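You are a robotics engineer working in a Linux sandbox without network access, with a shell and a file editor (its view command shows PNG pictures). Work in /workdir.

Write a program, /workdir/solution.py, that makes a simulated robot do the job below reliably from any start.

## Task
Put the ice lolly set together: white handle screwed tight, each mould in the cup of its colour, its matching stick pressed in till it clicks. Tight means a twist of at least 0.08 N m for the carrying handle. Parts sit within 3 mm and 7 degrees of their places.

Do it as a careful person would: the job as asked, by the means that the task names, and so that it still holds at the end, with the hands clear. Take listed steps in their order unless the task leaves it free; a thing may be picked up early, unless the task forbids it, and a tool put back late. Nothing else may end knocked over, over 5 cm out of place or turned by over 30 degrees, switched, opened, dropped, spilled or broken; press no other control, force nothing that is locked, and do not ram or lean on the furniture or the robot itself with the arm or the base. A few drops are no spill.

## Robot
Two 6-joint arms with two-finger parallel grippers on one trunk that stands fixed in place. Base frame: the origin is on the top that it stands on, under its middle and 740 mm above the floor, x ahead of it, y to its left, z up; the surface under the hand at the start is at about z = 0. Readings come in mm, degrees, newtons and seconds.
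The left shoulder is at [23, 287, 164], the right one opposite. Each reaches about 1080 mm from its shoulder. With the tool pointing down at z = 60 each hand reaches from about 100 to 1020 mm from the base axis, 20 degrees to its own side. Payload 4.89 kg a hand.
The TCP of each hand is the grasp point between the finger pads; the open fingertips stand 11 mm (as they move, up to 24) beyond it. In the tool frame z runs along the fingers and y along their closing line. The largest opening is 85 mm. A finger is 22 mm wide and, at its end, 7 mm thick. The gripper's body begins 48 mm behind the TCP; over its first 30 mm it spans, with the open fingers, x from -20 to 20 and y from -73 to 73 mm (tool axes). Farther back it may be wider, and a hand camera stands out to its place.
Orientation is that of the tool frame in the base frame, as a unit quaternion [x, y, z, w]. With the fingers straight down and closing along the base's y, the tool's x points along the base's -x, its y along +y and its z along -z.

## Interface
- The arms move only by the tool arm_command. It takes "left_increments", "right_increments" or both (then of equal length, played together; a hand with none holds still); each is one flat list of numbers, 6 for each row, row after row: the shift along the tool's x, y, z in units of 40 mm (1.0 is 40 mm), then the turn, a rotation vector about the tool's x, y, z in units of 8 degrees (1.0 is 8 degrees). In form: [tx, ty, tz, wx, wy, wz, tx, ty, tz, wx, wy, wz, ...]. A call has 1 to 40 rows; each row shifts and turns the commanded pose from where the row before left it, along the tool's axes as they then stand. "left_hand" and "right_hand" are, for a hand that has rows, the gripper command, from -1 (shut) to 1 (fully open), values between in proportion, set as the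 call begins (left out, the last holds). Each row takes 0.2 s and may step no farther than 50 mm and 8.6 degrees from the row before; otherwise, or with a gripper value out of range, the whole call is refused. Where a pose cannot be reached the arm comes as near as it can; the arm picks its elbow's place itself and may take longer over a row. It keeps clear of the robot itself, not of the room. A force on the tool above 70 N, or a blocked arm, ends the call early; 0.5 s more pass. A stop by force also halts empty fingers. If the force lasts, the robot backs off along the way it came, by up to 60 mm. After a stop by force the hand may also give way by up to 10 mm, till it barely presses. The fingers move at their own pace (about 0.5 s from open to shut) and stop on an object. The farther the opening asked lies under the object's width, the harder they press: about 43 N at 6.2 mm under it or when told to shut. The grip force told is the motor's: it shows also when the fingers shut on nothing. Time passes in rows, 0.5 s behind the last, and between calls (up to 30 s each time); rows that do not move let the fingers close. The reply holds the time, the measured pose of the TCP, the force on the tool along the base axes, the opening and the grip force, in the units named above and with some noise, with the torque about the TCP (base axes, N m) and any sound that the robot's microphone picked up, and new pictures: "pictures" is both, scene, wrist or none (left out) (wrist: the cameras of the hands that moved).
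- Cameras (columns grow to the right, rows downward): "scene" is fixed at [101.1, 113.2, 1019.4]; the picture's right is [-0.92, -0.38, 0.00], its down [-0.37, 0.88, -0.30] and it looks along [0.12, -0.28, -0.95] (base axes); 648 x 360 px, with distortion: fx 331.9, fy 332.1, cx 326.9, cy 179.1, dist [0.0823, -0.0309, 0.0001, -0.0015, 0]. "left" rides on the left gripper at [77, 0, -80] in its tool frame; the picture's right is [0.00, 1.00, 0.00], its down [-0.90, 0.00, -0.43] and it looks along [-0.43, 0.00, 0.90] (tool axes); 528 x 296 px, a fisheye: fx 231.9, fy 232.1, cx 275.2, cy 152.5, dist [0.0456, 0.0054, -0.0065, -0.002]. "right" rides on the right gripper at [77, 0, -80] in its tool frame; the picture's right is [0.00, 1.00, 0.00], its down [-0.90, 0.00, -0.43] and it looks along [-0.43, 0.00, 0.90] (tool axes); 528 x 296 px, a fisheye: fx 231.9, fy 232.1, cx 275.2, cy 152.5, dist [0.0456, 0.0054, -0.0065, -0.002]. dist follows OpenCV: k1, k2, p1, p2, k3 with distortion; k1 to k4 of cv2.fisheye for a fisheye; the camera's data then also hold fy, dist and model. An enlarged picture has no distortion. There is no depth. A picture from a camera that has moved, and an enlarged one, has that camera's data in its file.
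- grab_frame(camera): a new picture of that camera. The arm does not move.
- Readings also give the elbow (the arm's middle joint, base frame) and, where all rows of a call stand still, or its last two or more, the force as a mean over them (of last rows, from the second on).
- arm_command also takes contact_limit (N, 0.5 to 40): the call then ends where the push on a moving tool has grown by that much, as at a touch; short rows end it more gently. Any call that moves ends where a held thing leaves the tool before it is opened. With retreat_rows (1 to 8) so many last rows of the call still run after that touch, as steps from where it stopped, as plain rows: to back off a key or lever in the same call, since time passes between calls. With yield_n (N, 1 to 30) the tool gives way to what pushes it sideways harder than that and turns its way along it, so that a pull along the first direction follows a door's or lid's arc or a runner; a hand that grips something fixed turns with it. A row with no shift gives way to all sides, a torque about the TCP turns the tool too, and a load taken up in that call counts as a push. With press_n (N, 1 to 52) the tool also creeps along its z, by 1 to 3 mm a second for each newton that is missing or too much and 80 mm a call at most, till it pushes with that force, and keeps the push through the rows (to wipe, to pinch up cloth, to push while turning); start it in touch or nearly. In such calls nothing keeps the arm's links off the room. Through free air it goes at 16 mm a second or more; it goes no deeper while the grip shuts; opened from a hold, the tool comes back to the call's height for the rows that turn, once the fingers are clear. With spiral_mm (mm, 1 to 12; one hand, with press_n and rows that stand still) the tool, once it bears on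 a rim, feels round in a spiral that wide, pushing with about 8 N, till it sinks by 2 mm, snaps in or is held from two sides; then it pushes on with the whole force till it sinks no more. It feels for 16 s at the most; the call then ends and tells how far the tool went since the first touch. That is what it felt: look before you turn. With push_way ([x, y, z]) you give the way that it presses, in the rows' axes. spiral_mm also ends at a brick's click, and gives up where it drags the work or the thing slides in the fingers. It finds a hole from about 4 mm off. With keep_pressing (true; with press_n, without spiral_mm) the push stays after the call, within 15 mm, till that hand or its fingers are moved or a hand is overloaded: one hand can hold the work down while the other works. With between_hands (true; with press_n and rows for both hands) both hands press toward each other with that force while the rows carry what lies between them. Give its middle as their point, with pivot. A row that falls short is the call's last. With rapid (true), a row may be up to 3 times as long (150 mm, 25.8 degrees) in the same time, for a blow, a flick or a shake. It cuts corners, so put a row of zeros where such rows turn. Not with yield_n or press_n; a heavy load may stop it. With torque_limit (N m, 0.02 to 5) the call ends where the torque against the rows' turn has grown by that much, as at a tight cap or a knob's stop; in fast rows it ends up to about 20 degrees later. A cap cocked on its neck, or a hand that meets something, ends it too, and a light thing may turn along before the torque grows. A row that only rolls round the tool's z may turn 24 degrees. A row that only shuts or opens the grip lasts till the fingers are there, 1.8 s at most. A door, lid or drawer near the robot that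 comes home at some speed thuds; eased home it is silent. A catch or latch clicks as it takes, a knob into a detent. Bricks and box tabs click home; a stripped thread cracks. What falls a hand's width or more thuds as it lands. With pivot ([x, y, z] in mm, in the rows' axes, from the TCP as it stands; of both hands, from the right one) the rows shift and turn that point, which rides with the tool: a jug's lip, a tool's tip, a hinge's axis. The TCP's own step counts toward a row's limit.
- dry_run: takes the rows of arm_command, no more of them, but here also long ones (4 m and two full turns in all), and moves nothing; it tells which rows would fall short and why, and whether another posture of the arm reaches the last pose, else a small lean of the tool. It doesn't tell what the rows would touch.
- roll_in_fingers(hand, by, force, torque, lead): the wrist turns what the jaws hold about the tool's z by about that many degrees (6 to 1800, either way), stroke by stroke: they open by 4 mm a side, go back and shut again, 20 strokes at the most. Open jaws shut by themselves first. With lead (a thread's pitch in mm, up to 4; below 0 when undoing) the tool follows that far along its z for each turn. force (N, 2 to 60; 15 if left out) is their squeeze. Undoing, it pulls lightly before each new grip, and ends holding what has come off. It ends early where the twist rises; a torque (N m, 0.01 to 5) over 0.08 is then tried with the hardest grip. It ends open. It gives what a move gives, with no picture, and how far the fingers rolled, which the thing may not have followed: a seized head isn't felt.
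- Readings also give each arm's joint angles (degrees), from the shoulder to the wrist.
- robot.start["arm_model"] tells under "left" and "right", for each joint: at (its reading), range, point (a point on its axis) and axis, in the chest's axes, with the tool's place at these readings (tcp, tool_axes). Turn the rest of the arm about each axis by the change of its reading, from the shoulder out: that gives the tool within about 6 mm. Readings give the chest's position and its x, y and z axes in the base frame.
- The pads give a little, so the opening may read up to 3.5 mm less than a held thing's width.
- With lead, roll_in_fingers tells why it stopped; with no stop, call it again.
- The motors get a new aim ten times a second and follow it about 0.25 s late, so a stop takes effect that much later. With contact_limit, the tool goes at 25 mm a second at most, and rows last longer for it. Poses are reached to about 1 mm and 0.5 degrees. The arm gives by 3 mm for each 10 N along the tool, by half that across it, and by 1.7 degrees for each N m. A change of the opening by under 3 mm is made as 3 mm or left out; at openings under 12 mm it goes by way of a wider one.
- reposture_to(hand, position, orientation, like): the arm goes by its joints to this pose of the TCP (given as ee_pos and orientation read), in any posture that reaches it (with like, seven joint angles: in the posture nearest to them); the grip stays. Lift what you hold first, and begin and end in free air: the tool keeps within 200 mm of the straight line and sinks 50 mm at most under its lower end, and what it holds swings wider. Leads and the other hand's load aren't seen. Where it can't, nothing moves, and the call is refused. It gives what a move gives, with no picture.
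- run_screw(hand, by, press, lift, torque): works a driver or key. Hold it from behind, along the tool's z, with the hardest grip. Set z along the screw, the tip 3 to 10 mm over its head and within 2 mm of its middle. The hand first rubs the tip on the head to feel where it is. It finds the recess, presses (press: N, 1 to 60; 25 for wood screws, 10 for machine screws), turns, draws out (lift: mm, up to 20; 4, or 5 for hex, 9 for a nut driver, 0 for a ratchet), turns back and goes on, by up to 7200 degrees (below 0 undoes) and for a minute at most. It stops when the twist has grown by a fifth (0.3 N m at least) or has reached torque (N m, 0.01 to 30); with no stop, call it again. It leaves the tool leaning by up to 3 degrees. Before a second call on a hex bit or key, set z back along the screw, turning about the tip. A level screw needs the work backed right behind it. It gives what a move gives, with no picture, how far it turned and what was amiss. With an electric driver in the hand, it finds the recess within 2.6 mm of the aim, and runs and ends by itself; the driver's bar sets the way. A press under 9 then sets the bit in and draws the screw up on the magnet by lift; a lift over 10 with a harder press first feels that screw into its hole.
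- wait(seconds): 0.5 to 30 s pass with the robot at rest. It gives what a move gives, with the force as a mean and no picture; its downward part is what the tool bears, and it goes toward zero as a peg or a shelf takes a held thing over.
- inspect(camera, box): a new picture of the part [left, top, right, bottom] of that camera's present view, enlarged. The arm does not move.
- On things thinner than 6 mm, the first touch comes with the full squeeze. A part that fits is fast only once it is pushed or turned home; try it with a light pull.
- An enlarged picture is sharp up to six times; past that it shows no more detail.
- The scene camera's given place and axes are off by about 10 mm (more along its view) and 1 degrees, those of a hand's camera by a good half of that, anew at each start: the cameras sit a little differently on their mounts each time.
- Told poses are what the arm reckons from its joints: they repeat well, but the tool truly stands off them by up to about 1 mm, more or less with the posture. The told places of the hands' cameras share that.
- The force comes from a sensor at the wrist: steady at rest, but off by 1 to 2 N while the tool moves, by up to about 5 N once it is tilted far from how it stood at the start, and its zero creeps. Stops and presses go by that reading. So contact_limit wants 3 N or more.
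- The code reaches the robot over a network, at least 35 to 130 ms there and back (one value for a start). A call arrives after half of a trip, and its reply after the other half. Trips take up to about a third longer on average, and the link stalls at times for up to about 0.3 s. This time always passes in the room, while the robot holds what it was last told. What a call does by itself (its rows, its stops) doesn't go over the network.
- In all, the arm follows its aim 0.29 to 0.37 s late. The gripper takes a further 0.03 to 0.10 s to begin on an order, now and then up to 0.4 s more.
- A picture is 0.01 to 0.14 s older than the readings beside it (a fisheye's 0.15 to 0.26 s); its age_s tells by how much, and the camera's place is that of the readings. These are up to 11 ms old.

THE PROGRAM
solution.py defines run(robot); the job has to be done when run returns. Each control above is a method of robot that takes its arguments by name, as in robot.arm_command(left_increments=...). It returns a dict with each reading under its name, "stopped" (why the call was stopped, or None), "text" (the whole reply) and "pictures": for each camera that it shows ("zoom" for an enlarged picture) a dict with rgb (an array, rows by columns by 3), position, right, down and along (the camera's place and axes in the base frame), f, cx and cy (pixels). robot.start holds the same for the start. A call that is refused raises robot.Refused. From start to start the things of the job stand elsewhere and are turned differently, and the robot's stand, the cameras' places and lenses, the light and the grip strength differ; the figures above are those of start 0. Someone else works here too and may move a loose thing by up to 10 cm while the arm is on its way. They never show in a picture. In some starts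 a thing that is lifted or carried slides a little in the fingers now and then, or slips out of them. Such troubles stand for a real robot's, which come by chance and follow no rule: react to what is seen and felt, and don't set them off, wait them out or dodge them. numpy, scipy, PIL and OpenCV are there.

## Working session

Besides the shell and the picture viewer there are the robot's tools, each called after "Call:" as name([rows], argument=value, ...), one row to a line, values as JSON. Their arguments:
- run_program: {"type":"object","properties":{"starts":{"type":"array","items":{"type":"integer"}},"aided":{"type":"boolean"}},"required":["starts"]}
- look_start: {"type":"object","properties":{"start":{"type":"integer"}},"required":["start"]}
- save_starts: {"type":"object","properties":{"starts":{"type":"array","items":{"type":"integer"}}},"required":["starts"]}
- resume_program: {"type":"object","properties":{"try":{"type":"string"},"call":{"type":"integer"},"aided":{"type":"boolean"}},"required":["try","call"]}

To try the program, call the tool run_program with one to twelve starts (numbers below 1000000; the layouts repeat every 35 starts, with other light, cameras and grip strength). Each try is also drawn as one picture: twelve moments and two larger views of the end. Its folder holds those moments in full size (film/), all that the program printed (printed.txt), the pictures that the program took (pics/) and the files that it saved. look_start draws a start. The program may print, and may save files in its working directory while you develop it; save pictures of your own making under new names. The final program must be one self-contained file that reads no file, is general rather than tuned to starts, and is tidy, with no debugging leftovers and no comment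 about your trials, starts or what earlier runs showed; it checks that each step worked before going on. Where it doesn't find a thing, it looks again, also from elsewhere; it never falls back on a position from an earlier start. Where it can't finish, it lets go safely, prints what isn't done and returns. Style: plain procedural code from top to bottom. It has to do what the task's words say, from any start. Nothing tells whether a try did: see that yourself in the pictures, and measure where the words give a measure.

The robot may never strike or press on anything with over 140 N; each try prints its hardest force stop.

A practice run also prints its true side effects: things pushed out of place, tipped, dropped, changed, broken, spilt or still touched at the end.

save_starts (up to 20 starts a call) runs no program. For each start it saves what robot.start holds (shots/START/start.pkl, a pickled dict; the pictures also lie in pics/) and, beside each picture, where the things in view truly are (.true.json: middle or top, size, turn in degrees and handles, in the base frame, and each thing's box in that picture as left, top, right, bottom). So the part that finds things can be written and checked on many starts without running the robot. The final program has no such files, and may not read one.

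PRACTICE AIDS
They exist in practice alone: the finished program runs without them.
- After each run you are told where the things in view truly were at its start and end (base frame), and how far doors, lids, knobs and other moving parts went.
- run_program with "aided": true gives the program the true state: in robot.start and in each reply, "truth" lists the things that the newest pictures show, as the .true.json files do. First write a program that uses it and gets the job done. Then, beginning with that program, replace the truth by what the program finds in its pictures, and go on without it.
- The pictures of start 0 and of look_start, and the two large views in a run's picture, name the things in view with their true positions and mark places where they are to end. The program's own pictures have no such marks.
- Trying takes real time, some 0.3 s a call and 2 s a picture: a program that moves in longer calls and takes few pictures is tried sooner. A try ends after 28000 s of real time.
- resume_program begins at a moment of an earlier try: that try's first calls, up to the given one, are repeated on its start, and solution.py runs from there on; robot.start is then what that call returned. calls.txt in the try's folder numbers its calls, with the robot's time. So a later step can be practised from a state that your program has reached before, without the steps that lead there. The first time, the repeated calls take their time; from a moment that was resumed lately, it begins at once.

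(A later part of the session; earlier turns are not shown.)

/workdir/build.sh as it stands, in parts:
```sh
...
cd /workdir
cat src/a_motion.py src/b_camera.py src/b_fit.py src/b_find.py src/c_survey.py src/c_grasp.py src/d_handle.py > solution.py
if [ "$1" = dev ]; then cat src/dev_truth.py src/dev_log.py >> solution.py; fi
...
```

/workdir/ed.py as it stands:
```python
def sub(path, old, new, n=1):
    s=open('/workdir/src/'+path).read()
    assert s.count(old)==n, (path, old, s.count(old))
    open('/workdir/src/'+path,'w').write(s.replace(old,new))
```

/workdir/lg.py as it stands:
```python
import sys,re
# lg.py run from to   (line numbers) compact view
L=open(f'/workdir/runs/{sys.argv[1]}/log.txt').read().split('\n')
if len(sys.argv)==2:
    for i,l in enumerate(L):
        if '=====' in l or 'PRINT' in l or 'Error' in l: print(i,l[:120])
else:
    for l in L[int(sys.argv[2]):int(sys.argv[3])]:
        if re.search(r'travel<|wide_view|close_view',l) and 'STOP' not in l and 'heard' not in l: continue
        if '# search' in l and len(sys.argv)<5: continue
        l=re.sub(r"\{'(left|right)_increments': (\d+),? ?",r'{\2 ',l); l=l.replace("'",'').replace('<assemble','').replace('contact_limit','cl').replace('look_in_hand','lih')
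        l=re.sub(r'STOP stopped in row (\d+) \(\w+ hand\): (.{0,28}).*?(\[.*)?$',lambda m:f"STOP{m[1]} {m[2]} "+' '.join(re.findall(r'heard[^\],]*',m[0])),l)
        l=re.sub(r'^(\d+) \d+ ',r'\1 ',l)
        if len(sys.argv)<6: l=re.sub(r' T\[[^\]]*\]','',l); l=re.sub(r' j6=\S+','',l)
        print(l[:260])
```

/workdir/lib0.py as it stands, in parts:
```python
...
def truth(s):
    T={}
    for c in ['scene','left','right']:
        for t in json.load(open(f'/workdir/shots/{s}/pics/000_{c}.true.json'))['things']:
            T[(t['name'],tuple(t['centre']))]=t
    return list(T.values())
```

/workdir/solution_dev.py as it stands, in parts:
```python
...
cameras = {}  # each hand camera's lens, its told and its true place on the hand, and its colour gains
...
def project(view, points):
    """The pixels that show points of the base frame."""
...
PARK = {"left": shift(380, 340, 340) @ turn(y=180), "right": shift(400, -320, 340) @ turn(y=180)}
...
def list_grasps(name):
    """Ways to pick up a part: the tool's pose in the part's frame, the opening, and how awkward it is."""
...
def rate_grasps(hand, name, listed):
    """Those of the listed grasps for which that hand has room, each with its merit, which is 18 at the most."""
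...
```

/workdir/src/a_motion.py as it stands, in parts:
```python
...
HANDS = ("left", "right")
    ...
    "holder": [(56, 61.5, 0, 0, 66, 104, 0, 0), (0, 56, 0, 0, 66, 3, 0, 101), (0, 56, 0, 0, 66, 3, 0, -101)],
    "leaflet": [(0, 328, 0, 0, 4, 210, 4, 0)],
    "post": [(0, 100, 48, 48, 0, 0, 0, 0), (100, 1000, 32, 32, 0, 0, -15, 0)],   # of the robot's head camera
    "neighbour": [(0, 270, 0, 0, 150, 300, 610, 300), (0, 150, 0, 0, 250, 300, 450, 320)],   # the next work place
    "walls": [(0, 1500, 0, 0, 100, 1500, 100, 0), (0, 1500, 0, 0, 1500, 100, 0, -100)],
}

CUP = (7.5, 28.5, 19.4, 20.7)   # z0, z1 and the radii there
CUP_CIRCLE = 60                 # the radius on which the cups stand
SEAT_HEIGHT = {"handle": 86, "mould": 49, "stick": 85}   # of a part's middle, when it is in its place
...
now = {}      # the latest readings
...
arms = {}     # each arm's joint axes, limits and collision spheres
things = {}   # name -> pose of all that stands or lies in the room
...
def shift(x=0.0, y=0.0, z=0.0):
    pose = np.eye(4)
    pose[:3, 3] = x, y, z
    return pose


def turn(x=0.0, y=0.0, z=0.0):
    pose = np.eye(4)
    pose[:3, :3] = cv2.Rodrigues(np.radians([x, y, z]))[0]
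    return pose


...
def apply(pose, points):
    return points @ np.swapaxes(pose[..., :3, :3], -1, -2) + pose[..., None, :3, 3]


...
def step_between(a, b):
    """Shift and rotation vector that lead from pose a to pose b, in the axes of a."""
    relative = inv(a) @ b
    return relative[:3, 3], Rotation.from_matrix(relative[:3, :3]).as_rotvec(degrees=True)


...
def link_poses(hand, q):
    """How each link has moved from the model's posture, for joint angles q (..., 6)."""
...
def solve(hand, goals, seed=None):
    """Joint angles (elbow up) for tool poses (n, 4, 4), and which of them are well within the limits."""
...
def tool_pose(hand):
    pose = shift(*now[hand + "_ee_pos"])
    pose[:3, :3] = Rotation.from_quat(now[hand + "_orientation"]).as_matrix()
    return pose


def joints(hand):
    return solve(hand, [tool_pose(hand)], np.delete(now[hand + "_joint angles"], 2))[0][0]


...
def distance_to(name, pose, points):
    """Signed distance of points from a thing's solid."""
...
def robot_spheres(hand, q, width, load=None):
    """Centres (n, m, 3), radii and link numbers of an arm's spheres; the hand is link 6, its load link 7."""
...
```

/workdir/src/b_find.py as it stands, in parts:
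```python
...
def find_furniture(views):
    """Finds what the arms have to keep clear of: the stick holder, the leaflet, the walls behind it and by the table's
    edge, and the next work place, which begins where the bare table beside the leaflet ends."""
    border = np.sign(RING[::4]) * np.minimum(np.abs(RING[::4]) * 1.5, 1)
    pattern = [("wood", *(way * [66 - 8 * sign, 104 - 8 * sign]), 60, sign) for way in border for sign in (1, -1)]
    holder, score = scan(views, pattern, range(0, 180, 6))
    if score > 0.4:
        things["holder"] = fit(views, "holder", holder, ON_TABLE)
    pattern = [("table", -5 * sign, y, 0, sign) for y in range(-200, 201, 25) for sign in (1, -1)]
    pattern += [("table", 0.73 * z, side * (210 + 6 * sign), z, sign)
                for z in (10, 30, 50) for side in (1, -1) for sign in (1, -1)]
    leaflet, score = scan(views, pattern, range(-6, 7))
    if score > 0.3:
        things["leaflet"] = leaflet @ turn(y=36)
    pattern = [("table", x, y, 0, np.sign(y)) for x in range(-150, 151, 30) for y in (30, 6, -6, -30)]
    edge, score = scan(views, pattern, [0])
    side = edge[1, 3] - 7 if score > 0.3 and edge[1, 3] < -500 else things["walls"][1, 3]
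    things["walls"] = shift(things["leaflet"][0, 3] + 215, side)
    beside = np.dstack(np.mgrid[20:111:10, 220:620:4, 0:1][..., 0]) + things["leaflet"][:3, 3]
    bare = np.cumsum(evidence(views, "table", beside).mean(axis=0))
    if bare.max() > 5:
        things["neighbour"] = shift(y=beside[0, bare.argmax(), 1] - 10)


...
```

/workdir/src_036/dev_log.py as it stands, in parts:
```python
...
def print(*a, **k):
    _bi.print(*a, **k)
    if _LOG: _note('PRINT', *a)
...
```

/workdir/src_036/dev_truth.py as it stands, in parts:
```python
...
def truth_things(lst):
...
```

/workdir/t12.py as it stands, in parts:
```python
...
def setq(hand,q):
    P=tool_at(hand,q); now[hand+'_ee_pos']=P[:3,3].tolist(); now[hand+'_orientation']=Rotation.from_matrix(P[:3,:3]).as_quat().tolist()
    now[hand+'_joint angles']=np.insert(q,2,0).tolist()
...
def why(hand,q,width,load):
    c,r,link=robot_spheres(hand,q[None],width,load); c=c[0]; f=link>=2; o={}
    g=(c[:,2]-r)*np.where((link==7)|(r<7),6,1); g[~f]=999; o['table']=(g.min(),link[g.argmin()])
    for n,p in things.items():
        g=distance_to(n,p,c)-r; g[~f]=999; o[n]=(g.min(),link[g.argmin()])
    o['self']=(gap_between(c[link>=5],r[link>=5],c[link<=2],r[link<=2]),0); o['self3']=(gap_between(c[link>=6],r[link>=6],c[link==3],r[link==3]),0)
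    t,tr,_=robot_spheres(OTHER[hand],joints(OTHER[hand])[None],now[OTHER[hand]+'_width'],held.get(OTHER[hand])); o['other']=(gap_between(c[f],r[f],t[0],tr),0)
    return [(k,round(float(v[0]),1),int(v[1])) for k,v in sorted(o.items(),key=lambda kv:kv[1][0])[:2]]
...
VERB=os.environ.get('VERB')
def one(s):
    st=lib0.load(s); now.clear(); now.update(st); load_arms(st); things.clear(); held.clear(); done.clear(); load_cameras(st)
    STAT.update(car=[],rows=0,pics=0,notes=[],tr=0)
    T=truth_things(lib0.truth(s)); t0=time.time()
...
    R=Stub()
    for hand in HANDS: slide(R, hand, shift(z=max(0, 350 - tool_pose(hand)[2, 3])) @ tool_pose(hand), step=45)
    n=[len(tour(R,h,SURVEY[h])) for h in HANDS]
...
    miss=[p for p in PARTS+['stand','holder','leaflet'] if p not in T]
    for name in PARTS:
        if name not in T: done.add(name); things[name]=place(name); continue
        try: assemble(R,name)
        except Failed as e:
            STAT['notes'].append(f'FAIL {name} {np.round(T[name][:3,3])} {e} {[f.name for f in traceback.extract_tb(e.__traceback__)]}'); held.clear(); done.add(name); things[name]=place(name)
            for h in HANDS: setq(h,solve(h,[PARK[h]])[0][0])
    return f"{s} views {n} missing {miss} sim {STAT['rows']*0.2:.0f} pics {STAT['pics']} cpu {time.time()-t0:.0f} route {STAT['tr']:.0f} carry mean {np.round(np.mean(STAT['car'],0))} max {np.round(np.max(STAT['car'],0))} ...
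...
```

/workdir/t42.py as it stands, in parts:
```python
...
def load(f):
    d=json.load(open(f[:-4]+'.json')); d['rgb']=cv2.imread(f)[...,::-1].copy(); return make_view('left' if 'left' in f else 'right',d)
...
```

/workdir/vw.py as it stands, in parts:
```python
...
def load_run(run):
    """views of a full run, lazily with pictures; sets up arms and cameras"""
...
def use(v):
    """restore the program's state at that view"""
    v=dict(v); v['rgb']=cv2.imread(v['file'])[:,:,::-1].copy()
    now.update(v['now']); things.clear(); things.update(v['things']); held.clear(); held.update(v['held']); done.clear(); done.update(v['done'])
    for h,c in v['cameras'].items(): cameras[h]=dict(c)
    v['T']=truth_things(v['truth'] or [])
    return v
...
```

Call:
resume_program(try="036_start261", call=179, aided=true)

```text
start 261: the program ran to its end; ended at 481 s after 65 calls; force stops 0; side effects: none; picture: runs/038_start261/film.png
truly, at the start (base frame, mm): lolly stand middle [260.0, -37.0, 19.0], turned -167.0 degrees; yellow lolly mould middle [282.0, 150.0, 41.0], turned 142.0 degrees; green lolly mould middle [460.0, 121.0, 41.0], turned 163.0 degrees; orange lolly mould middle [487.0, 227.0, 41.0], turned -90.0 degrees; pink lolly mould middle [250.0, 252.0, 41.0], turned 84.0 degrees; blue lolly mould middle [352.0, 288.0, 41.0], turned 92.0 degrees; purple lolly mould middle [35.0, 199.0, 41.0], turned 129.0 degrees; carrying handle middle [357.0, 163.0, 16.0], turned -90.0 degrees; yellow lolly stick middle [387.0, -240.0, 57.0], turned -90.0 degrees; green lolly stick middle [243.0, -311.0, 57.0], turned -90.0 degrees; orange lolly stick middle [163.0, -272.0, 24.0], turned -66.0 degrees; pink lolly stick middle [464.0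, -354.0, 23.0], turned -154.0 degrees; blue lolly stick middle [448.0, -80.0, 24.0], turned 59.0 degrees; purple lolly stick middle [315.0, -360.0, 23.0], turned 123.0 degrees; leaflet middle [598.0, -56.0, 133.0], turned -90.0 degrees; stick holder middle [315.0, -275.0, 31.0], turned -90.0 degrees
truly, at the end (base frame, mm): lolly stand middle [261.0, -37.0, 19.0], turned -167.0 degrees; yellow lolly mould middle [202.0, -49.0, 49.0], turned 155.0 degrees; green lolly mould middle [243.0, -94.0, 49.0], turned -109.0 degrees; orange lolly mould middle [302.0, -81.0, 49.0], turned 38.0 degrees; pink lolly mould middle [320.0, -23.0, 49.0], turned -173.0 degrees; blue lolly mould middle [352.0, 288.0, 41.0], turned 92.0 degrees; purple lolly mould middle [35.0, 199.0, 41.0], turned 129.0 degrees; carrying handle middle [261.0, -37.0, 86.0], turned -180.0 degrees; yellow lolly stick middle [387.0, -240.0, 57.0], turned -90.0 degrees; green lolly stick middle [243.0, -311.0, 57.0], turned -90.0 degrees; orange lolly stick middle [163.0, -272.0, 24.0], turned -66.0 degrees; pink lolly stick middle [464.0, -354.0, 23.0], turned -154.0 degrees; blue lolly stick middle [448.0, -80.0, 24.0], turned 59.0 degrees; purple lolly stick middle [315.0, -360.0, 23.0], turned 123.0 degrees; stick holder middle [315.0, -275.0, 31.0], turned -90.0 degrees; leaflet middle [613.0, -53.0, 133.0], turned -94.0 degrees
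CRASH TimeoutError('enough')
calls 62 t 481.0 real 262
```

```bash
cd /workdir && python lg.py 038_start261 0 200 | cut -c1-200 | head -70; cat vw.py; python - <<'EOF'
exec(open('/workdir/vw.py').read())
vs=load_run('038_start261')
for v in vs:
    T=v['T']
    print(v['n'],v['hand'],v['who'][:30],*(f"{k} {np.round(T[k][:3,3])}" for k in ('leaflet','pink mould') if k in T))
EOF
```

```text
1 343.9 slide  {5 } l:[320.7, -5.6, 350.3] F[0.7, 0.5, -0.9] w0.0 g18.7  
2 345.0 slide  {2 } r:[398.9, -321.1, 349.8] F[0.6, 0.8, -0.5] w44.3 g0.0  
   # fit find_furniture holder moved [0.3, -2.4, -0.0] [0.0, -0.0, -0.3] support 0.86 err [0.3, -0.4, -0.0] tilt 0.0/0.0
   # in place True yellow mould support 0.44 err [0.8, -1.2, -0.0] tilt 0.0/0.0
   # in place True white handle support 0.74 err [0.3, 0.0, 0.0] tilt 0.0/0.0
   # in place True orange mould support 0.63 err [0.0, -0.1, 0.0] tilt 0.0/0.0
   # in place True green mould support 0.65 err [0.5, -0.3, -0.0] tilt 0.0/0.0
   # =========== assemble pink mould
30  in_reach<can_fetch<choose_grasp dry_run {26 }   [every row is in reach]
31 428.0 set_opening<pick_up  {3 right_hand: 0.18} r:[398.9, -320.1, 339.1] F[0.5, 0.9, -0.2] w50.4 g0.2  
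33 434.3 slide<pick_up  {5 } r:[621.8, 322.3, 69.4] F[1.2, 0.6, 0.2] w50.4 g0.0  
   # fit look_closely pink mould moved [0.1, 0.3, 0.2] [-1.6, -0.3, 0.1] support 0.88 err [0.7, 1.3, -0.3] tilt 87.8/88.0
   # fit look_closely pink mould moved [-0.4, 1.3, -0.0] [-5.5, 0.4, 0.1] support 0.70 err [0.3, 2.3, -0.5] tilt 88.0/88.0
35 435.3 slide<pick_up  {1 } r:[621.8, 322.2, 69.6] F[0.4, 0.4, -0.8] w50.4 g0.1  
36 438.0 slide<pick_up  {10 cl: 4} r:[631.2, 325.6, 30.4] F[0.0, 0.7, 0.0] w50.4 g0.0  [the right forearm leant on something, up to 6 N]
37 439.5 set_opening<grip<pick_up  {3 right_hand: -1.0} r:[631.2, 325.6, 30.7] F[-0.3, 0.6, 0.1] w32.8 g24.0  [the right forearm leant on something, up to 5 N]
38 440.7 lift  {2 } r:[631.3, 324.8, 100.5] F[0.6, 0.3, -0.8] w32.8 g23.8  
39 442.1 slide<raise_hand<lift  {3 } r:[631.4, 325.1, 130.6] F[0.3, 0.6, -0.6] w32.8 g23.4  
40 444.7 set_opening<meet<hand_over  {3 left_hand: 0.32} l:[379.9, 339.6, 340.3] F[0.8, -0.3, -0.6] w56.2 g0.1  
43 452.2 slide<meet<hand_over  {5 } l:[339.4, 205.9, 197.8] F[1.4, 1.0, 2.2] w56.2 g0.1  
   # in hand True pink mould [-12.6, 0.6, 14.2] moved [0.6, 0.6, -0.1] 0.0 support 0.77 err [-0.4, 0.5, 0.7] tilt 34.4/35.0
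45 453.2 slide<hand_over  {1 } l:[339.5, 207.3, 198.9] F[1.4, 1.0, 1.9] w56.2 g0.1  
46 455.9 slide<hand_over  {10 cl: 4} l:[338.8, 184.4, 165.3] F[1.3, 0.9, 2.1] w56.2 g0.0  
47 457.3 set_opening<grip<hand_over  {3 left_hand: -1.0} l:[338.8, 184.5, 165.4] F[1.9, 0.4, 2.2] w36.7 g24.1  
48 458.8 set_opening<hand_over  {3 right_hand: 0.24} r:[339.1, 141.7, 128.7] F[0.9, 1.5, -0.2] w52.9 g0.0  
49 460.3 slide<back_off<hand_over  {4 } r:[339.0, 85.7, 169.8] F[0.9, 1.1, -1.2] w52.9 g0.1  
   # in hand True pink mould [-0.4, -0.6, 45.5] moved [-0.5, -0.6, 3.6] 1.1 support 0.83 err [-0.0, -1.6, -2.1] tilt 34.1/34.0
   # stand moved [0.2, 0.6] 0.6 support 0.70 err [0.2, -0.6] yaw 0.3
   # in hand True pink mould [-0.3, 0.9, 43.5] moved [0.1, 1.5, -2.1] 1.0 support 0.86 err [0.8, -0.6, -0.4] tilt 0.7/0.0
54 471.9 slide<aim<set_in  {5 } l:[318.6, -22.0, 132.6] F[0.6, 0.0, -0.4] w36.4 g22.2  
   # stand moved [-0.1, -0.2] -0.1 support 0.65 err [0.3, -0.4] yaw 0.3
   # in hand True pink mould [-0.5, 0.8, 43.3] moved [-0.2, -0.1, -0.1] 0.3 support 0.84 err [0.4, -0.8, -0.7] tilt 0.5/0.0
56 473.1 slide<set_in  {1 } l:[320.7, -23.0, 132.1] F[0.3, 0.0, -0.5] w36.4 g23.0  
57 474.2 slide<set_in  {2 } l:[319.9, -22.1, 116.5] F[0.4, -0.1, 0.0] w36.4 g23.0  
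58 476.9 slide<set_in  {12 cl: 5} l:[320.4, -22.4, 91.9] F[0.6, 0.0, 0.4] w36.4 g23.1 STOP11 the force on the tool change 
59 478.4 set_opening<let_go  {3 left_hand: 0.13} l:[320.4, -22.4, 91.8] F[0.5, 0.1, 0.5] w48.2 g0.0  
60 479.7 slide<back_off  {3 } l:[320.0, -22.2, 137.4] F[0.8, 0.0, -0.8] w48.2 g0.0  
61 481.0 slide<raise_hand  {3 } l:[320.4, -22.0, 196.8] F[0.3, -0.2, -1.2] w48.2 g0.0  
   # stand moved [0.1, 0.5] -0.0 support 0.81 err [0.3, -0.9] yaw 0.2
   # in place True pink mould support 0.84 err [-0.3, -1.1, 0.0] tilt 0.0/0.0
   # Traceback (most recent call last):
  File "solution.py", line 1654, in run
    _run(L)
    ~~~~^^^
  File "solution.py", line 1532, in run
    while name := next_part():
                  ~~~~~~~~~^^
  File "solution.py", line 1697, in next_part
    if pink mould in done and len([pink mould, blue mould, purple mould, yellow stick, green stick, orange stick, pink stick, blue stick, purple stick]) > 2: raise TimeoutError(enough)
                                                                                                                                                                                  ^^^^^^^^^^^^^^^^^^^^^^
TimeoutError: enough


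exec(open('dv.py').read())
import sys
def load_run(run):
    """views of a full run, lazily with pictures; sets up arms and cameras"""
    d=f'/workdir/runs/{run}'; st=load_start(d); now.clear(); now.update(st); load_arms(st)
    vs=[]
    with open(d+'/views.pkl','rb') as f:
        while True:
            try: vs.append(pickle.load(f))
            except EOFError: break
    pics=sorted((p for p in glob.glob(d+'/pics/*.png') if re.search(r'\d+_(left|right|zoom)\.png$',p)),key=lambda p:(int(os.path.basename(p).split('_')[0]),p))
    assert len(pics)>=len(vs),(len(pics),len(vs))
    for v,p in zip(vs,pics): v['file']=p
    return vs
def use(v):
    """restore the program's state at that view"""
    v=dict(v); v['rgb']=cv2.imread(v['file'])[:,:,::-1].copy()
    now.update(v['now']); things.clear(); things.update(v['things']); held.clear(); held.update(v['held']); done.clear(); done.update(v['done'])
    for h,c in v['cameras'].items(): cameras[h]=dict(c)
    v['T']=truth_things(v['truth'] or [])
    return v
def show(v,items,size=396):
    im=draw(v,items); im=cv2.resize(im,None,fx=size/max(im.shape),fy=size/max(im.shape),interpolation=cv2.INTER_AREA)
    cv2.putText(im,f"{v['n']} {v['who'][2] if len(v['who'])>2 else ''}",(3,12),0,0.45,(255,0,0),1); return imTraceback (most recent call last):
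  File "<stdin>", line 4, in <module>
KeyError: 'T'
```

View /workdir/runs/038_start261/film.png

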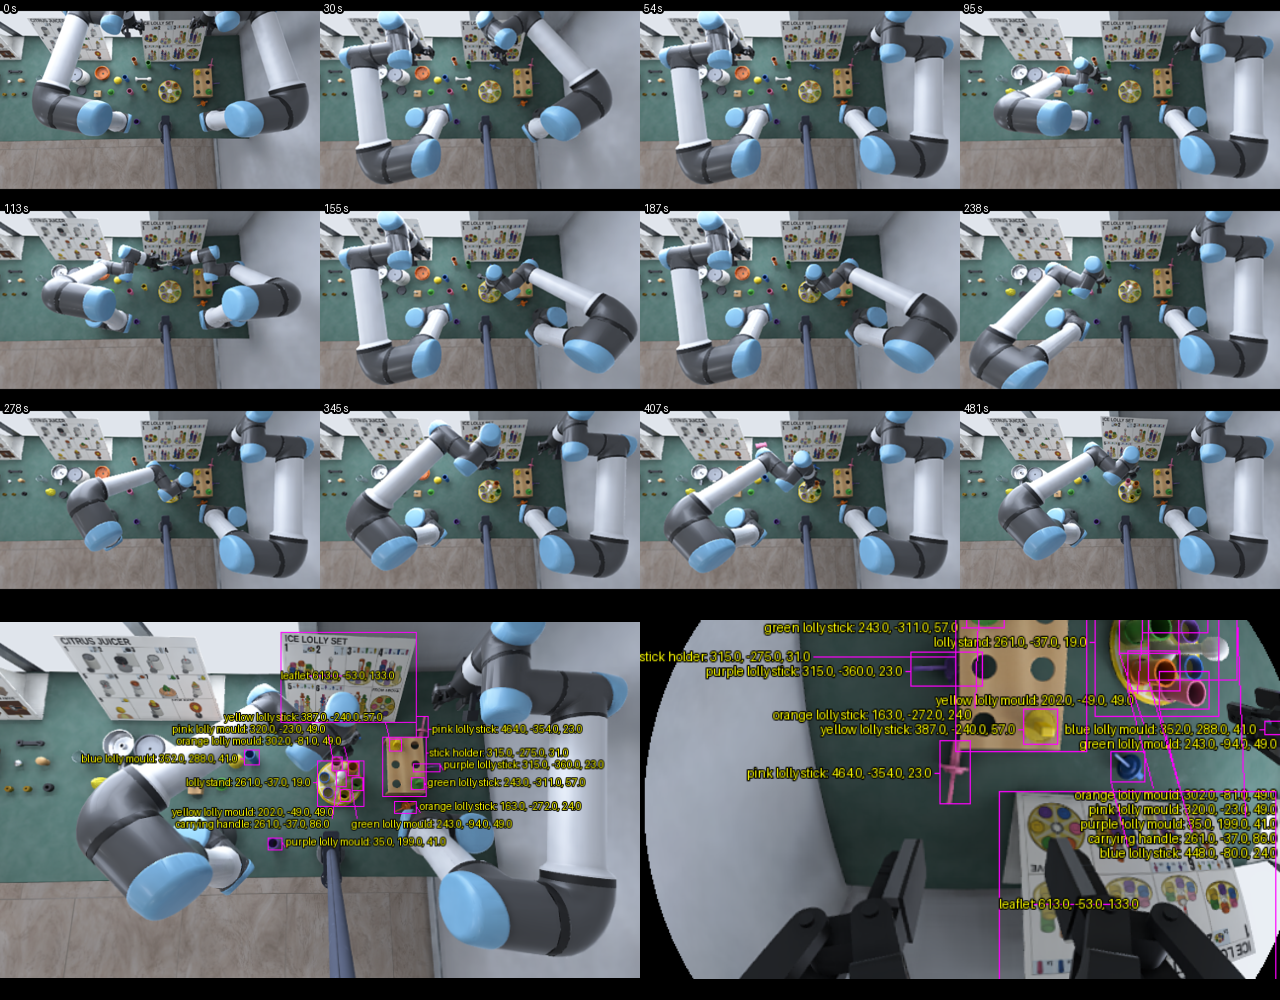

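```bash
cd /workdir && grep -l "leant" runs/*/log.txt; python - <<'EOF'
exec(open('/workdir/vw.py').read())
vs=load_run('038_start261')
for v in vs:
    T=truth_things(v['truth'] or [])
    if 'leaflet' in T or 'look_closely' in v['who']: print(v['n'],v['hand'],v['who'][:3],*(f"{k} {np.round(T[k][:3,3])}" for k in ('leaflet','pink mould') if k in T))
v=use([v for v in vs if 'look_closely' in v['who']][0])
print('leaflet model',np.round(things['leaflet'][:3,3]),step_between(turn(y=36),things['leaflet'])[1], things['walls'][:3,3],things['neighbour'][:3,3])
h='right'
for dz in (0,20,40):
    q=solve(h,[tool_pose(h)@shift(z=dz)],joints(h))[0]
    c,r,link=robot_spheres(h,q,50); c=c[0]
    for n in ('leaflet','walls','neighbour','post'):
        g=distance_to(n,things[n],c)-r
        print(dz,n,[(int(l),round(g[link==l].min())) for l in range(2,7)], np.round(c[np.where(link>=2,g,999).argmin()]))
print(np.round(q), np.round(c[link==3]), r[link==3])
print([ (t['name'],t) for t in vs[4]['truth']+vs[5]['truth']+vs[1]['truth'] if 'leaflet' in t['name']][:1])
for hand in HANDS:
    o=rate_grasps(hand,'pink mould',list_grasps('pink mould')); print(hand,len(o),sorted([round(m[0],1) for m in o])[::-1][:8])
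EOF
```

```text
runs/018_start140/log.txt
runs/021_start184/log.txt
runs/021_start189/log.txt
runs/021_start196/log.txt
runs/022_start200/log.txt
runs/024_start210/log.txt
runs/038_start261/log.txt
0 left ['load_cameras', 'run', 'run'] leaflet [502. -56.   0.] pink mould [591. 327.  17.]
0 right ['load_cameras', 'run', 'run'] leaflet [502. -56.   0.] pink mould [591. 327.  17.]
6 left ['wide_view', 'tour', 'tour'] leaflet [502. -56.   0.] pink mould [631. 338.  17.]
10 left ['wide_view', 'tour', 'tour'] leaflet [502. -56.   0.] pink mould [631. 338.  17.]
15 right ['wide_view', 'tour', 'tour'] leaflet [502. -56.   0.] pink mould [631. 338.  17.]
26 left ['close_view', 'tour', 'tour'] leaflet [502. -56.   0.] pink mould [631. 338.  17.]
28 left ['close_view', 'tour', 'tour'] leaflet [502. -56.   0.] pink mould [631. 338.  17.]
34 right ['close_view', 'look_closely', 'pick_up'] pink mould [631. 338.  17.]
53 left ['close_view', 'look_at_stand', 'look_at_stand'] leaflet [517. -46.   0.] pink mould [321. -25. 153.]
55 left ['close_view', 'look_at_stand', 'look_at_stand'] leaflet [517. -46.   0.] pink mould [318. -22.  90.]
62 left ['close_view', 'look_at_stand', 'look_at_stand'] leaflet [517. -46.   0.] pink mould [320. -23.  49.]
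leaflet model [504. -57.   0.] [0.00000000e+00 2.29391699e-15 0.00000000e+00] [ 719. -598.    0.] [  0. 405.   0.]
0 leaflet [(2, 280), (3, 43), (4, 148), (5, 128), (6, 64)] [600. 143. 284.]
0 walls [(2, 222), (3, 73), (4, 110), (5, 87), (6, 46)] [662. 324. 110.]
0 neighbour [(2, 430), (3, 120), (4, 54), (5, 45), (6, 18)] [589. 360. 169.]
0 post [(2, 123), (3, 286), (4, 487), (5, 465), (6, 570)] [ 147. -126.  281.]
20 leaflet [(2, 270), (3, 28), (4, 135), (5, 124), (6, 64)] [604. 143. 265.]
20 walls [(2, 223), (3, 69), (4, 105), (5, 83), (6, 41)] [667. 325.  91.]
20 neighbour [(2, 424), (3, 118), (4, 48), (5, 44), (6, 17)] [594. 361. 150.]
20 post [(2, 124), (3, 289), (4, 488), (5, 466), (6, 574)] [ 123. -153.  258.]
40 leaflet [(2, 259), (3, 14), (4, 122), (5, 122), (6, 66)] [608. 144. 245.]
40 walls [(2, 223), (3, 65), (4, 100), (5, 78), (6, 36)] [672. 326.  71.]
40 neighbour [(2, 417), (3, 117), (4, 46), (5, 43), (6, 16)] [599. 362. 130.]
40 post [(2, 124), (3, 292), (4, 487), (5, 464), (6, 579)] [ 126. -151.  250.]
[[ 46.  70.  29. 111.  98. -55.]] [[ 331. -126.  308.]
 [ 360.  -95.  301.]
 [ 390.  -63.  294.]
 [ 420.  -32.  287.]
 [ 449.   -1.  280.]
 [ 479.   30.  273.]
 [ 509.   61.  266.]
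 [ 538.   92.  259.]
 [ 568.  123.  252.]
 [ 598.  155.  245.]
 [ 608.  144.  245.]
 [ 583.  169.  245.]
 [ 557.  193.  245.]
 [ 531.  218.  245.]
 [ 506.  242.  245.]] [44. 44. 44. 44. 44. 44. 44. 44. 44. 44. 46. 46. 46. 46. 46.]
[('leaflet', {'name': 'leaflet', 'centre': [598.0, -56.0, 133.0], 'size': [420.0, 193.0, 265.0], 'yaw': -90.0, 'tilt': 0, 'foot_top_z': [0.0, 265.0]})]
left 3 [np.float64(-56.2), np.float64(-56.3), np.float64(-66.2)]
right 7 [np.float64(0.3), np.float64(-0.5), np.float64(-9.2), np.float64(-9.7), np.float64(-10.9), np.float64(-10.9), np.float64(-23.3)]
```

```bash
cd /workdir && grep "leant" runs/*/log.txt | sed -E "s/ T\[[^]]*\]//; s/\{'(left|right)_increments': /{/" | cut -c1-290; python - <<'EOF'
exec(open('/workdir/vw.py').read())
vs=load_run('038_start261')
v=use([v for v in vs if 'look_closely' in v['who']][0])
print(now['right_elbow'], now['right_joint angles'], np.round(joints('right'),1))
L=link_poses('right',joints('right'))
print(np.round([apply(L[i],arms['right']['points'][i][None])[0] for i in range(6)]))
EOF
ls runs/038_start261/film
```

```text
runs/018_start140/log.txt:308 1019 696.5 slide<raise_hand<lift  {5} r:[177.1, -258.5, 145.0] F[0.4, 1.8, -3.9] w4.2 g25.7 j6=-170.7  ['the right upper arm leant on something, up to 4 N']
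runs/021_start184/log.txt:342 904 613.7 slide<raise_hand<lift  {2} r:[234.8, -355.6, 140.8] F[7.8, -3.8, -9.1] w4.0 g32.9 j6=-171.5  ['the right upper arm leant on something, up to 13 N']
runs/021_start184/log.txt:343 908 616.5 set_opening<meet<hand_over  {3, 'left_hand': -0.11} l:[378.9, 340.5, 339.8] F[0.2, 0.0, 0.2] w37.6 g0.2 j6=-10.2  ['the right upper arm leant on something, up to 10 N']
runs/021_start184/log.txt:344 919 624.2 travel<meet<hand_over  {34} r:[417.6, -100.8, 128.8] F[-0.2, -1.1, 0.3] w4.0 g32.7 j6=98.2  ['the right upper arm leant on something, up to 9 N']
runs/021_start189/log.txt:279 865 556.8 slide<raise_hand<lift  {3} r:[244.2, -369.5, 143.9] F[5.3, -4.5, -10.8] w3.9 g37.6 j6=168.3  ['the right upper arm leant on something, up to 13 N']
runs/021_start189/log.txt:280 868 559.1 set_opening<meet<hand_over  {3, 'left_hand': -0.11} l:[381.7, 339.7, 338.8] F[0.8, -0.7, 0.0] w37.7 g0.1 j6=-10.2  ['the right upper arm leant on something, up to 14 N']
runs/021_start189/log.txt:281 879 568.2 travel<meet<hand_over  {40} r:[422.1, -153.2, 159.8] F[-2.6, -1.7, -2.2] w3.9 g37.9 j6=-99.7  ['the right upper arm leant on something, up to 12 N']
runs/021_start196/log.txt:247 719 472.7 slide<raise_hand<lift  {3} r:[148.3, -254.1, 141.3] F[3.2, 0.3, -4.8] w4.0 g18.5 j6=144.6  ["right hand out of reach, approached as far as the arm can: row 2 (row 2: the arm would meet the robot's body; short by 14.0 mm and 0.0 degrees)", 'the right 
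runs/021_start196/log.txt:248 724 475.4 set_opening<meet<hand_over  {3, 'left_hand': -0.11} l:[380.5, 339.2, 341.6] F[-0.2, -1.4, -0.8] w37.6 g0.1 j6=-9.9  ['the right upper arm leant on something, up to 5 N']
runs/021_start196/log.txt:249 730 479.8 travel<meet<hand_over  {17} r:[418.7, 130.3, 114.9] F[0.1, -0.2, -1.0] w4.0 g18.3 j6=135.9  ['the right upper arm leant on something, up to 5 N']
runs/022_start200/log.txt:258 1069 512.0 slide<raise_hand<lift  {2} r:[199.9, -293.1, 123.9] F[3.0, 0.5, -7.7] w3.9 g33.9 j6=165.2  ['the right upper arm leant on something, up to 7 N']
runs/022_start200/log.txt:259 1076 514.5 set_opening<meet<hand_over  {3, 'left_hand': -0.11} l:[380.4, 339.4, 340.7] F[0.2, -0.6, 0.6] w38.4 g0.0 j6=-9.8  ['the right upper arm leant on something, up to 6 N']
runs/022_start200/log.txt:260 1099 523.5 travel<meet<hand_over  {40} r:[342.8, 120.3, 186.2] F[2.2, 2.1, -1.3] w3.9 g33.5 j6=-36.3  ['the right upper arm leant on something, up to 6 N']
runs/024_start210/log.txt:279 1111 526.5 slide<raise_hand<lift  {3} r:[171.6, -255.3, 142.6] F[0.0, 2.0, -4.6] w4.0 g22.6 j6=-169.7  ['the right upper arm leant on something, up to 4 N']
runs/038_start261/log.txt:36 173 438.0 slide<pick_up<assemble  {10, 'contact_limit': 4} r:[631.2, 325.6, 30.4] F[0.0, 0.7, 0.0] w50.4 g0.0 j6=-56.7  ['the right forearm leant on something, up to 6 N']
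runs/038_start261/log.txt:37 175 439.5 set_opening<grip<pick_up  {3, 'right_hand': -1.0} r:[631.2, 325.6, 30.7] F[-0.3, 0.6, 0.1] w32.8 g24.0 j6=-56.7  ['the right forearm leant on something, up to 5 N']
[323.0, -130.2, 331.0] [46.8, 66.8, 0.0, 30.0, 108.4, 98.3, -54.8] [ 46.8  66.8  30.1 108.5  98.3 -54.8]
[[  60. -420.  164.]
 [ -40. -326.  164.]
 [ 323. -131.  331.]
 [ 589.  153.  284.]
 [ 496.  240.  284.]
 [ 588.  316.  207.]]
00_0s.png
01_30s.png
02_54s.png
03_95s.png
04_113s.png
05_155s.png
06_187s.png
07_238s.png
08_278s.png
09_345s.png
10_407s.png
11_481s.png
```

```bash
cd /workdir && python - <<'EOF'
import pickle,numpy as np,cv2,json,glob
import t42
from solution_dev import *
R={r[0]:r for r in pickle.load(open('t41.pkl','rb'))}
ims=[]
for r in ('runs/036_start261','runs/036_start264'):
    _,T,c,_,_=R[r]; cameras.update(c); row=[]
    for f in ('000_right','000_left'):
        v=t42.load(r+f'/pics/{f}.png')
        im=cv2.resize(v['rgb'][...,::-1],None,fx=1.25,fy=1.25)
        foot=T['leaflet']@turn(y=-36)
        for dx,col in ((193,(0,0,255)),(134,(0,200,0)),(100,(255,0,0))):
            P=np.array([(dx*t,y,265*t) for t in np.linspace(0,1,20) for y in (-210,210)]+[(dx,y,265) for y in range(-210,211,10)],float)
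            for p in project(v,apply(foot,P)): cv2.circle(im,tuple(int(a) for a in (p+.5)*1.25),1,col,-1)
        row.append(im)
    ims.append(np.hstack(row))
cv2.imwrite('tmp_a.png',np.vstack(ims))
EOF
```

```text
(no output)
```

View /workdir/tmp_a.png

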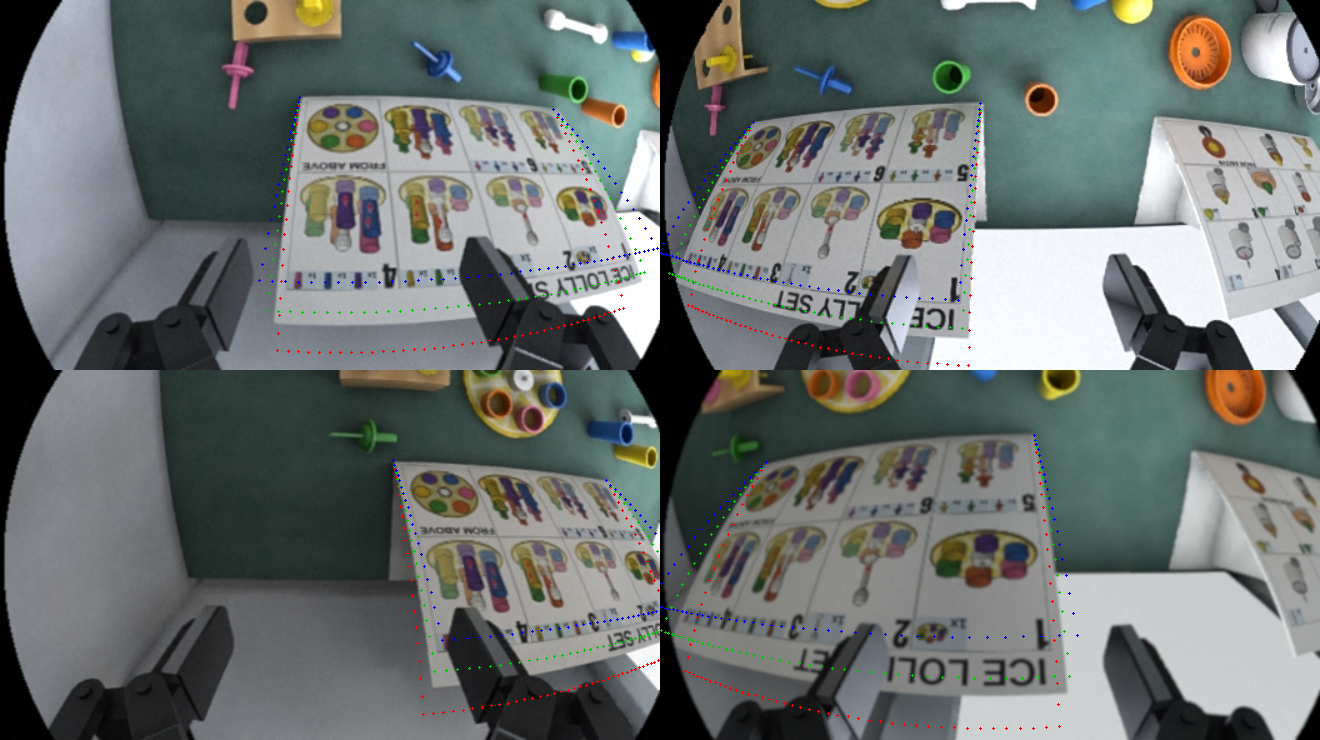

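```bash
cd /workdir && grep -n "y=36\|0\.73\|328" src/[a-d]_*.py src/dev_*.py t12.py t27.py t42.py && python - <<'EOF'
from ed import sub
sub('a_motion.py', '"leaflet": [(0, 328, 0, 0, 4, 210, 4, 0)]', '"leaflet": [(0, 308, 0, 0, 4, 210, 4, 0)]')
sub('a_motion.py', '''CUP_CIRCLE = 60 ''', '''LEAFLET_LEAN = 30               # from upright, away from the robot
CUP_CIRCLE = 60 ''')
sub('b_find.py', '''    pattern += [("table", 0.73 * z, side * (210 + 6 * sign), z, sign)
''', '''    pattern += [("table", z * np.tan(np.radians(LEAFLET_LEAN)), side * (210 + 6 * sign), z, sign)
''')
sub('b_find.py', 'leaflet @ turn(y=36)', 'leaflet @ turn(y=LEAFLET_LEAN)')
sub('d_handle.py', '''    things.update(post=np.eye(4), neighbour=shift(y=360), walls=shift(670, -535), leaflet=shift(455) @ turn(y=36))
''', '''    things.update(post=np.eye(4), neighbour=shift(y=360), walls=shift(670, -535),
                  leaflet=shift(455) @ turn(y=LEAFLET_LEAN))
''')
s=open('src/a_motion.py').read()
a="CUP = (7.5, 28.5, 19.4, 20.7)   # z0, z1 and the radii there\n"; b="LEAFLET_LEAN = 30               # from upright, away from the robot\n"
assert a+b in s; open('src/a_motion.py','w').write(s.replace(a+b,b+a))
EOF
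sed -i 's/turn(y=36)/turn(y=30)/g' src/dev_truth.py t12.py t27.py t42.py; grep -n leaflet src/dev_truth.py; ./build.sh; cp solution.py solution_dev.py; cp solution_036.py solution.py; python t12.py > t12_new.txt 2>&1; grep -c views t12_new.txt; grep -E "FAIL|unreach|route (left|right)|narrow|Error" t12_new.txt | cut -c1-200 | head -20; grep views t12_new.txt | grep -v "\[4, 4\]" | cut -c1-100
```

```text
src/a_motion.py:35:    "leaflet": [(0, 328, 0, 0, 4, 210, 4, 0)],
src/b_find.py:52:    pattern += [("table", 0.73 * z, side * (210 + 6 * sign), z, sign)
src/b_find.py:56:        things["leaflet"] = leaflet @ turn(y=36)
src/d_handle.py:385:    things.update(post=np.eye(4), neighbour=shift(y=360), walls=shift(670, -535), leaflet=shift(455) @ turn(y=36))
src/dev_truth.py:16:            P = shift(t['centre'][0], t['centre'][1], 0) @ turn(z=t['yaw'] + 90) @ shift(-96.5) @ turn(y=36)
t12.py:81:    things.update(post=np.eye(4), neighbour=shift(y=360), walls=shift(670, -535), leaflet=shift(455) @ turn(y=36))
t27.py:9:    things.update(post=np.eye(4), leaflet=shift(455) @ turn(y=36)); things.update(T); things['walls']=shift(things['leaflet'][0,3]+215,min(-540,json.load(open('edges.json'))[str(s)])-7); things['neighbour']=shift(y=json.load(open('neigh.json'))[str(s%35)])
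t42.py:16:    things.update(post=np.eye(4), neighbour=shift(y=360), walls=shift(760, -535), leaflet=shift(455) @ turn(y=36))
t42.py:25:    prof=evidence(views,'table',np.array([[(x0+0.73*z+5,y,z) for y in ys] for z in (10,25,40,60)],float))
5:    if t['tilt'] < 5 or t['name'] in ('leaflet', 'stick holder', 'lolly stand'):
14:        if n == 'leaflet':
1548 solution.py
35
    unreach right [453. 169. 134.] [ 26.  36. 103. 140.  20. -88.] ['hand_over', 'back_off', 'slide']
```

```bash
cd /workdir && python - <<'EOF'
from ed import sub
sub('a_motion.py', '''    "neighbour": [(0, 270, 0, 0, 150, 300, 610, 300), (0, 150, 0, 0, 250, 300, 450, 320)],   # the next work place
''', '''    "neighbour": [(0, 150, 0, 0, 250, 300, -50, 320), (0, 90, 0, 0, 120, 300, 110, 300),   # the next work place, from
                  (90, 180, 0, 0, 95, 300, 135, 300), (180, 270, 0, 0, 70, 300, 160, 300)],   # its leaflet's corner
''')
sub('b_find.py', '''        things["neighbour"] = shift(y=beside[0, bare.argmax(), 1] - 10)
''', '''        things["neighbour"] = shift(things["leaflet"][0, 3], beside[0, bare.argmax(), 1] - 10)
''')
sub('d_handle.py', 'neighbour=shift(y=360)', 'neighbour=shift(455, 360)')
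for f in ('t12.py','t27.py'):
    s=open(f).read().replace("things['neighbour']=shift(y=json","things['neighbour']=shift(things['leaflet'][0,3],json").replace("neighbour=shift(y=360)","neighbour=shift(455,360)"); open(f,'w').write(s)
s=open('t42.py').read().replace("neighbour=shift(y=360)","neighbour=shift(455,360)"); open('t42.py','w').write(s)
EOF
./build.sh; awk 'length>120' solution.py; cp solution.py solution_dev.py; cp solution_036.py solution.py; python t42.py && cat > t43.py <<'EOF'
src=open('t12.py').read(); exec(src[:src.index("def one(s)")])
import pickle
R=pickle.load(open('t41.pkl','rb')); E=[]
for r,T,c,_,_ in R:
    L=int(r[-3:])%35; L=39 if L==4 else L
    t=truth_things(lib0.truth(L))
    if 'leaflet' in t: E.append([*(T['leaflet']-t['leaflet'])[:2,3], step_between(t['leaflet']@turn(y=-30),T['leaflet']@turn(y=-30))[1][2]])
print(len(E),np.round(np.mean(E,0),1),np.round(np.abs(E).max(0),1))
print(sorted({int(T['neighbour'][1,3]) for _,T,*_ in R}))
exec(open('vw.py').read().split('\n',2)[2])
vs=load_run('038_start261'); v=use([v for v in vs if 'look_closely' in v['who']][0])
things['leaflet']=shift(504,-57)@turn(y=30); things['neighbour']=shift(504,405)
q=solve('right',[tool_pose('right')@shift(z=40)],joints('right'))[0]; print(why('right',q[0],50,None))
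for h in HANDS: setq(h,solve(h,[PARK[h]])[0][0])
for hand in HANDS:
    o=sorted(rate_grasps(hand,'pink mould',list_grasps('pink mould')),key=lambda m:-m[0]); print(hand,len(o),[round(float(m[0]),1) for m in o][:8])
    if o: G=things['pink mould']@o[0][1]; print(np.round(G[:3,2],2), why(hand,solve(hand,[G])[0][0],50,None))
EOF
python t43.py
```

```text
1549 solution.py
48 [ 1.2 -0.  -0.1] [5.5 4.  1. ]
[307, 355, 401, 402, 403, 405, 406, 407, 409, 450, 453, 454, 455, 456, 457, 458, 459, 461, 464]
[('leaflet', -13.9, 3), ('pink mould', 8.1, 6)]
left 39 [5.2, 2.5, 1.6, 1.5, 1.1, 0.4, -0.5, -4.2]
[ 0. -0. -1.] [('pink mould', 9.1, 6), ('walls', 13.8, 6)]
right 0 []
```

```bash
cd /workdir && python - <<'EOF'
from ed import sub
sub('a_motion.py', '"leaflet": [(0, 308, 0, 0, 4, 210, 4, 0)],', '"leaflet": [(0, 308, 0, 15, 4, 210, 4, 0)],   # with a margin toward its top')
EOF
python t12.py > t12_new.txt 2>&1; grep -c views t12_new.txt; grep -E "FAIL|unreach|route (left|right)|narrow|Error" t12_new.txt | cut -c1-200 | head -20; grep views t12_new.txt | grep -v "\[4, 4\]" | cut -c1-100;  python mkresume2.py 261 400 "pink mould,blue mould,purple mould,yellow stick,green stick,orange stick,pink stick,blue stick,purple stick"
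```

```text
35
1660 solution.py
```

Call:
resume_program(try="036_start261", call=179, aided=true)

```text
start 261: the program ran to its end; ended at 483 s after 64 calls; force stops 0; side effects: none; picture: runs/039_start261/film.png
truly, at the start (base frame, mm): lolly stand middle [260.0, -37.0, 19.0], turned -167.0 degrees; yellow lolly mould middle [282.0, 150.0, 41.0], turned 142.0 degrees; green lolly mould middle [460.0, 121.0, 41.0], turned 163.0 degrees; orange lolly mould middle [487.0, 227.0, 41.0], turned -90.0 degrees; pink lolly mould middle [250.0, 252.0, 41.0], turned 84.0 degrees; blue lolly mould middle [352.0, 288.0, 41.0], turned 92.0 degrees; purple lolly mould middle [35.0, 199.0, 41.0], turned 129.0 degrees; carrying handle middle [357.0, 163.0, 16.0], turned -90.0 degrees; yellow lolly stick middle [387.0, -240.0, 57.0], turned -90.0 degrees; green lolly stick middle [243.0, -311.0, 57.0], turned -90.0 degrees; orange lolly stick middle [163.0, -272.0, 24.0], turned -66.0 degrees; pink lolly stick middle [464.0, -354.0, 23.0], turned -154.0 degrees; blue lolly stick middle [448.0, -80.0, 24.0], turned 59.0 degrees; purple lolly stick middle [315.0, -360.0, 23.0], turned 123.0 degrees; leaflet middle [598.0, -56.0, 133.0], turned -90.0 degrees; stick holder middle [315.0, -275.0, 31.0], turned -90.0 degrees
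truly, at the end (base frame, mm): lolly stand middle [261.0, -37.0, 19.0], turned -167.0 degrees; yellow lolly mould middle [202.0, -49.0, 49.0], turned 155.0 degrees; green lolly mould middle [243.0, -94.0, 49.0], turned -109.0 degrees; orange lolly mould middle [302.0, -81.0, 49.0], turned 38.0 degrees; pink lolly mould middle [319.0, -23.0, 49.0], turned -16.0 degrees; blue lolly mould middle [352.0, 288.0, 41.0], turned 92.0 degrees; purple lolly mould middle [35.0, 199.0, 41.0], turned 129.0 degrees; carrying handle middle [261.0, -37.0, 86.0], turned -180.0 degrees; yellow lolly stick middle [387.0, -240.0, 57.0], turned -90.0 degrees; green lolly stick middle [243.0, -311.0, 57.0], turned -90.0 degrees; orange lolly stick middle [163.0, -272.0, 24.0], turned -66.0 degrees; pink lolly stick middle [464.0, -354.0, 23.0], turned -154.0 degrees; blue lolly stick middle [448.0, -80.0, 24.0], turned 59.0 degrees; purple lolly stick middle [315.0, -360.0, 23.0], turned 123.0 degrees; stick holder middle [315.0, -275.0, 31.0], turned -90.0 degrees; leaflet middle [598.0, -56.0, 133.0], turned -90.0 degrees
CRASH TimeoutError('enough')
calls 61 t 482.7 real 243
```

```bash
cd /workdir && grep -c leant runs/039_start261/log.txt; grep -n "_LIMIT" src/dev_log.py | head -3; ./build.sh; cp solution.py solution_040.py; rm -rf src_040; cp -r src src_040; ./build.sh dev
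```

```text
0
26:            if out.get('t', 0) > _LIMIT: raise TimeoutError('dev limit')
75:_LIMIT = 1700
1549 solution.py
1660 solution.py
```

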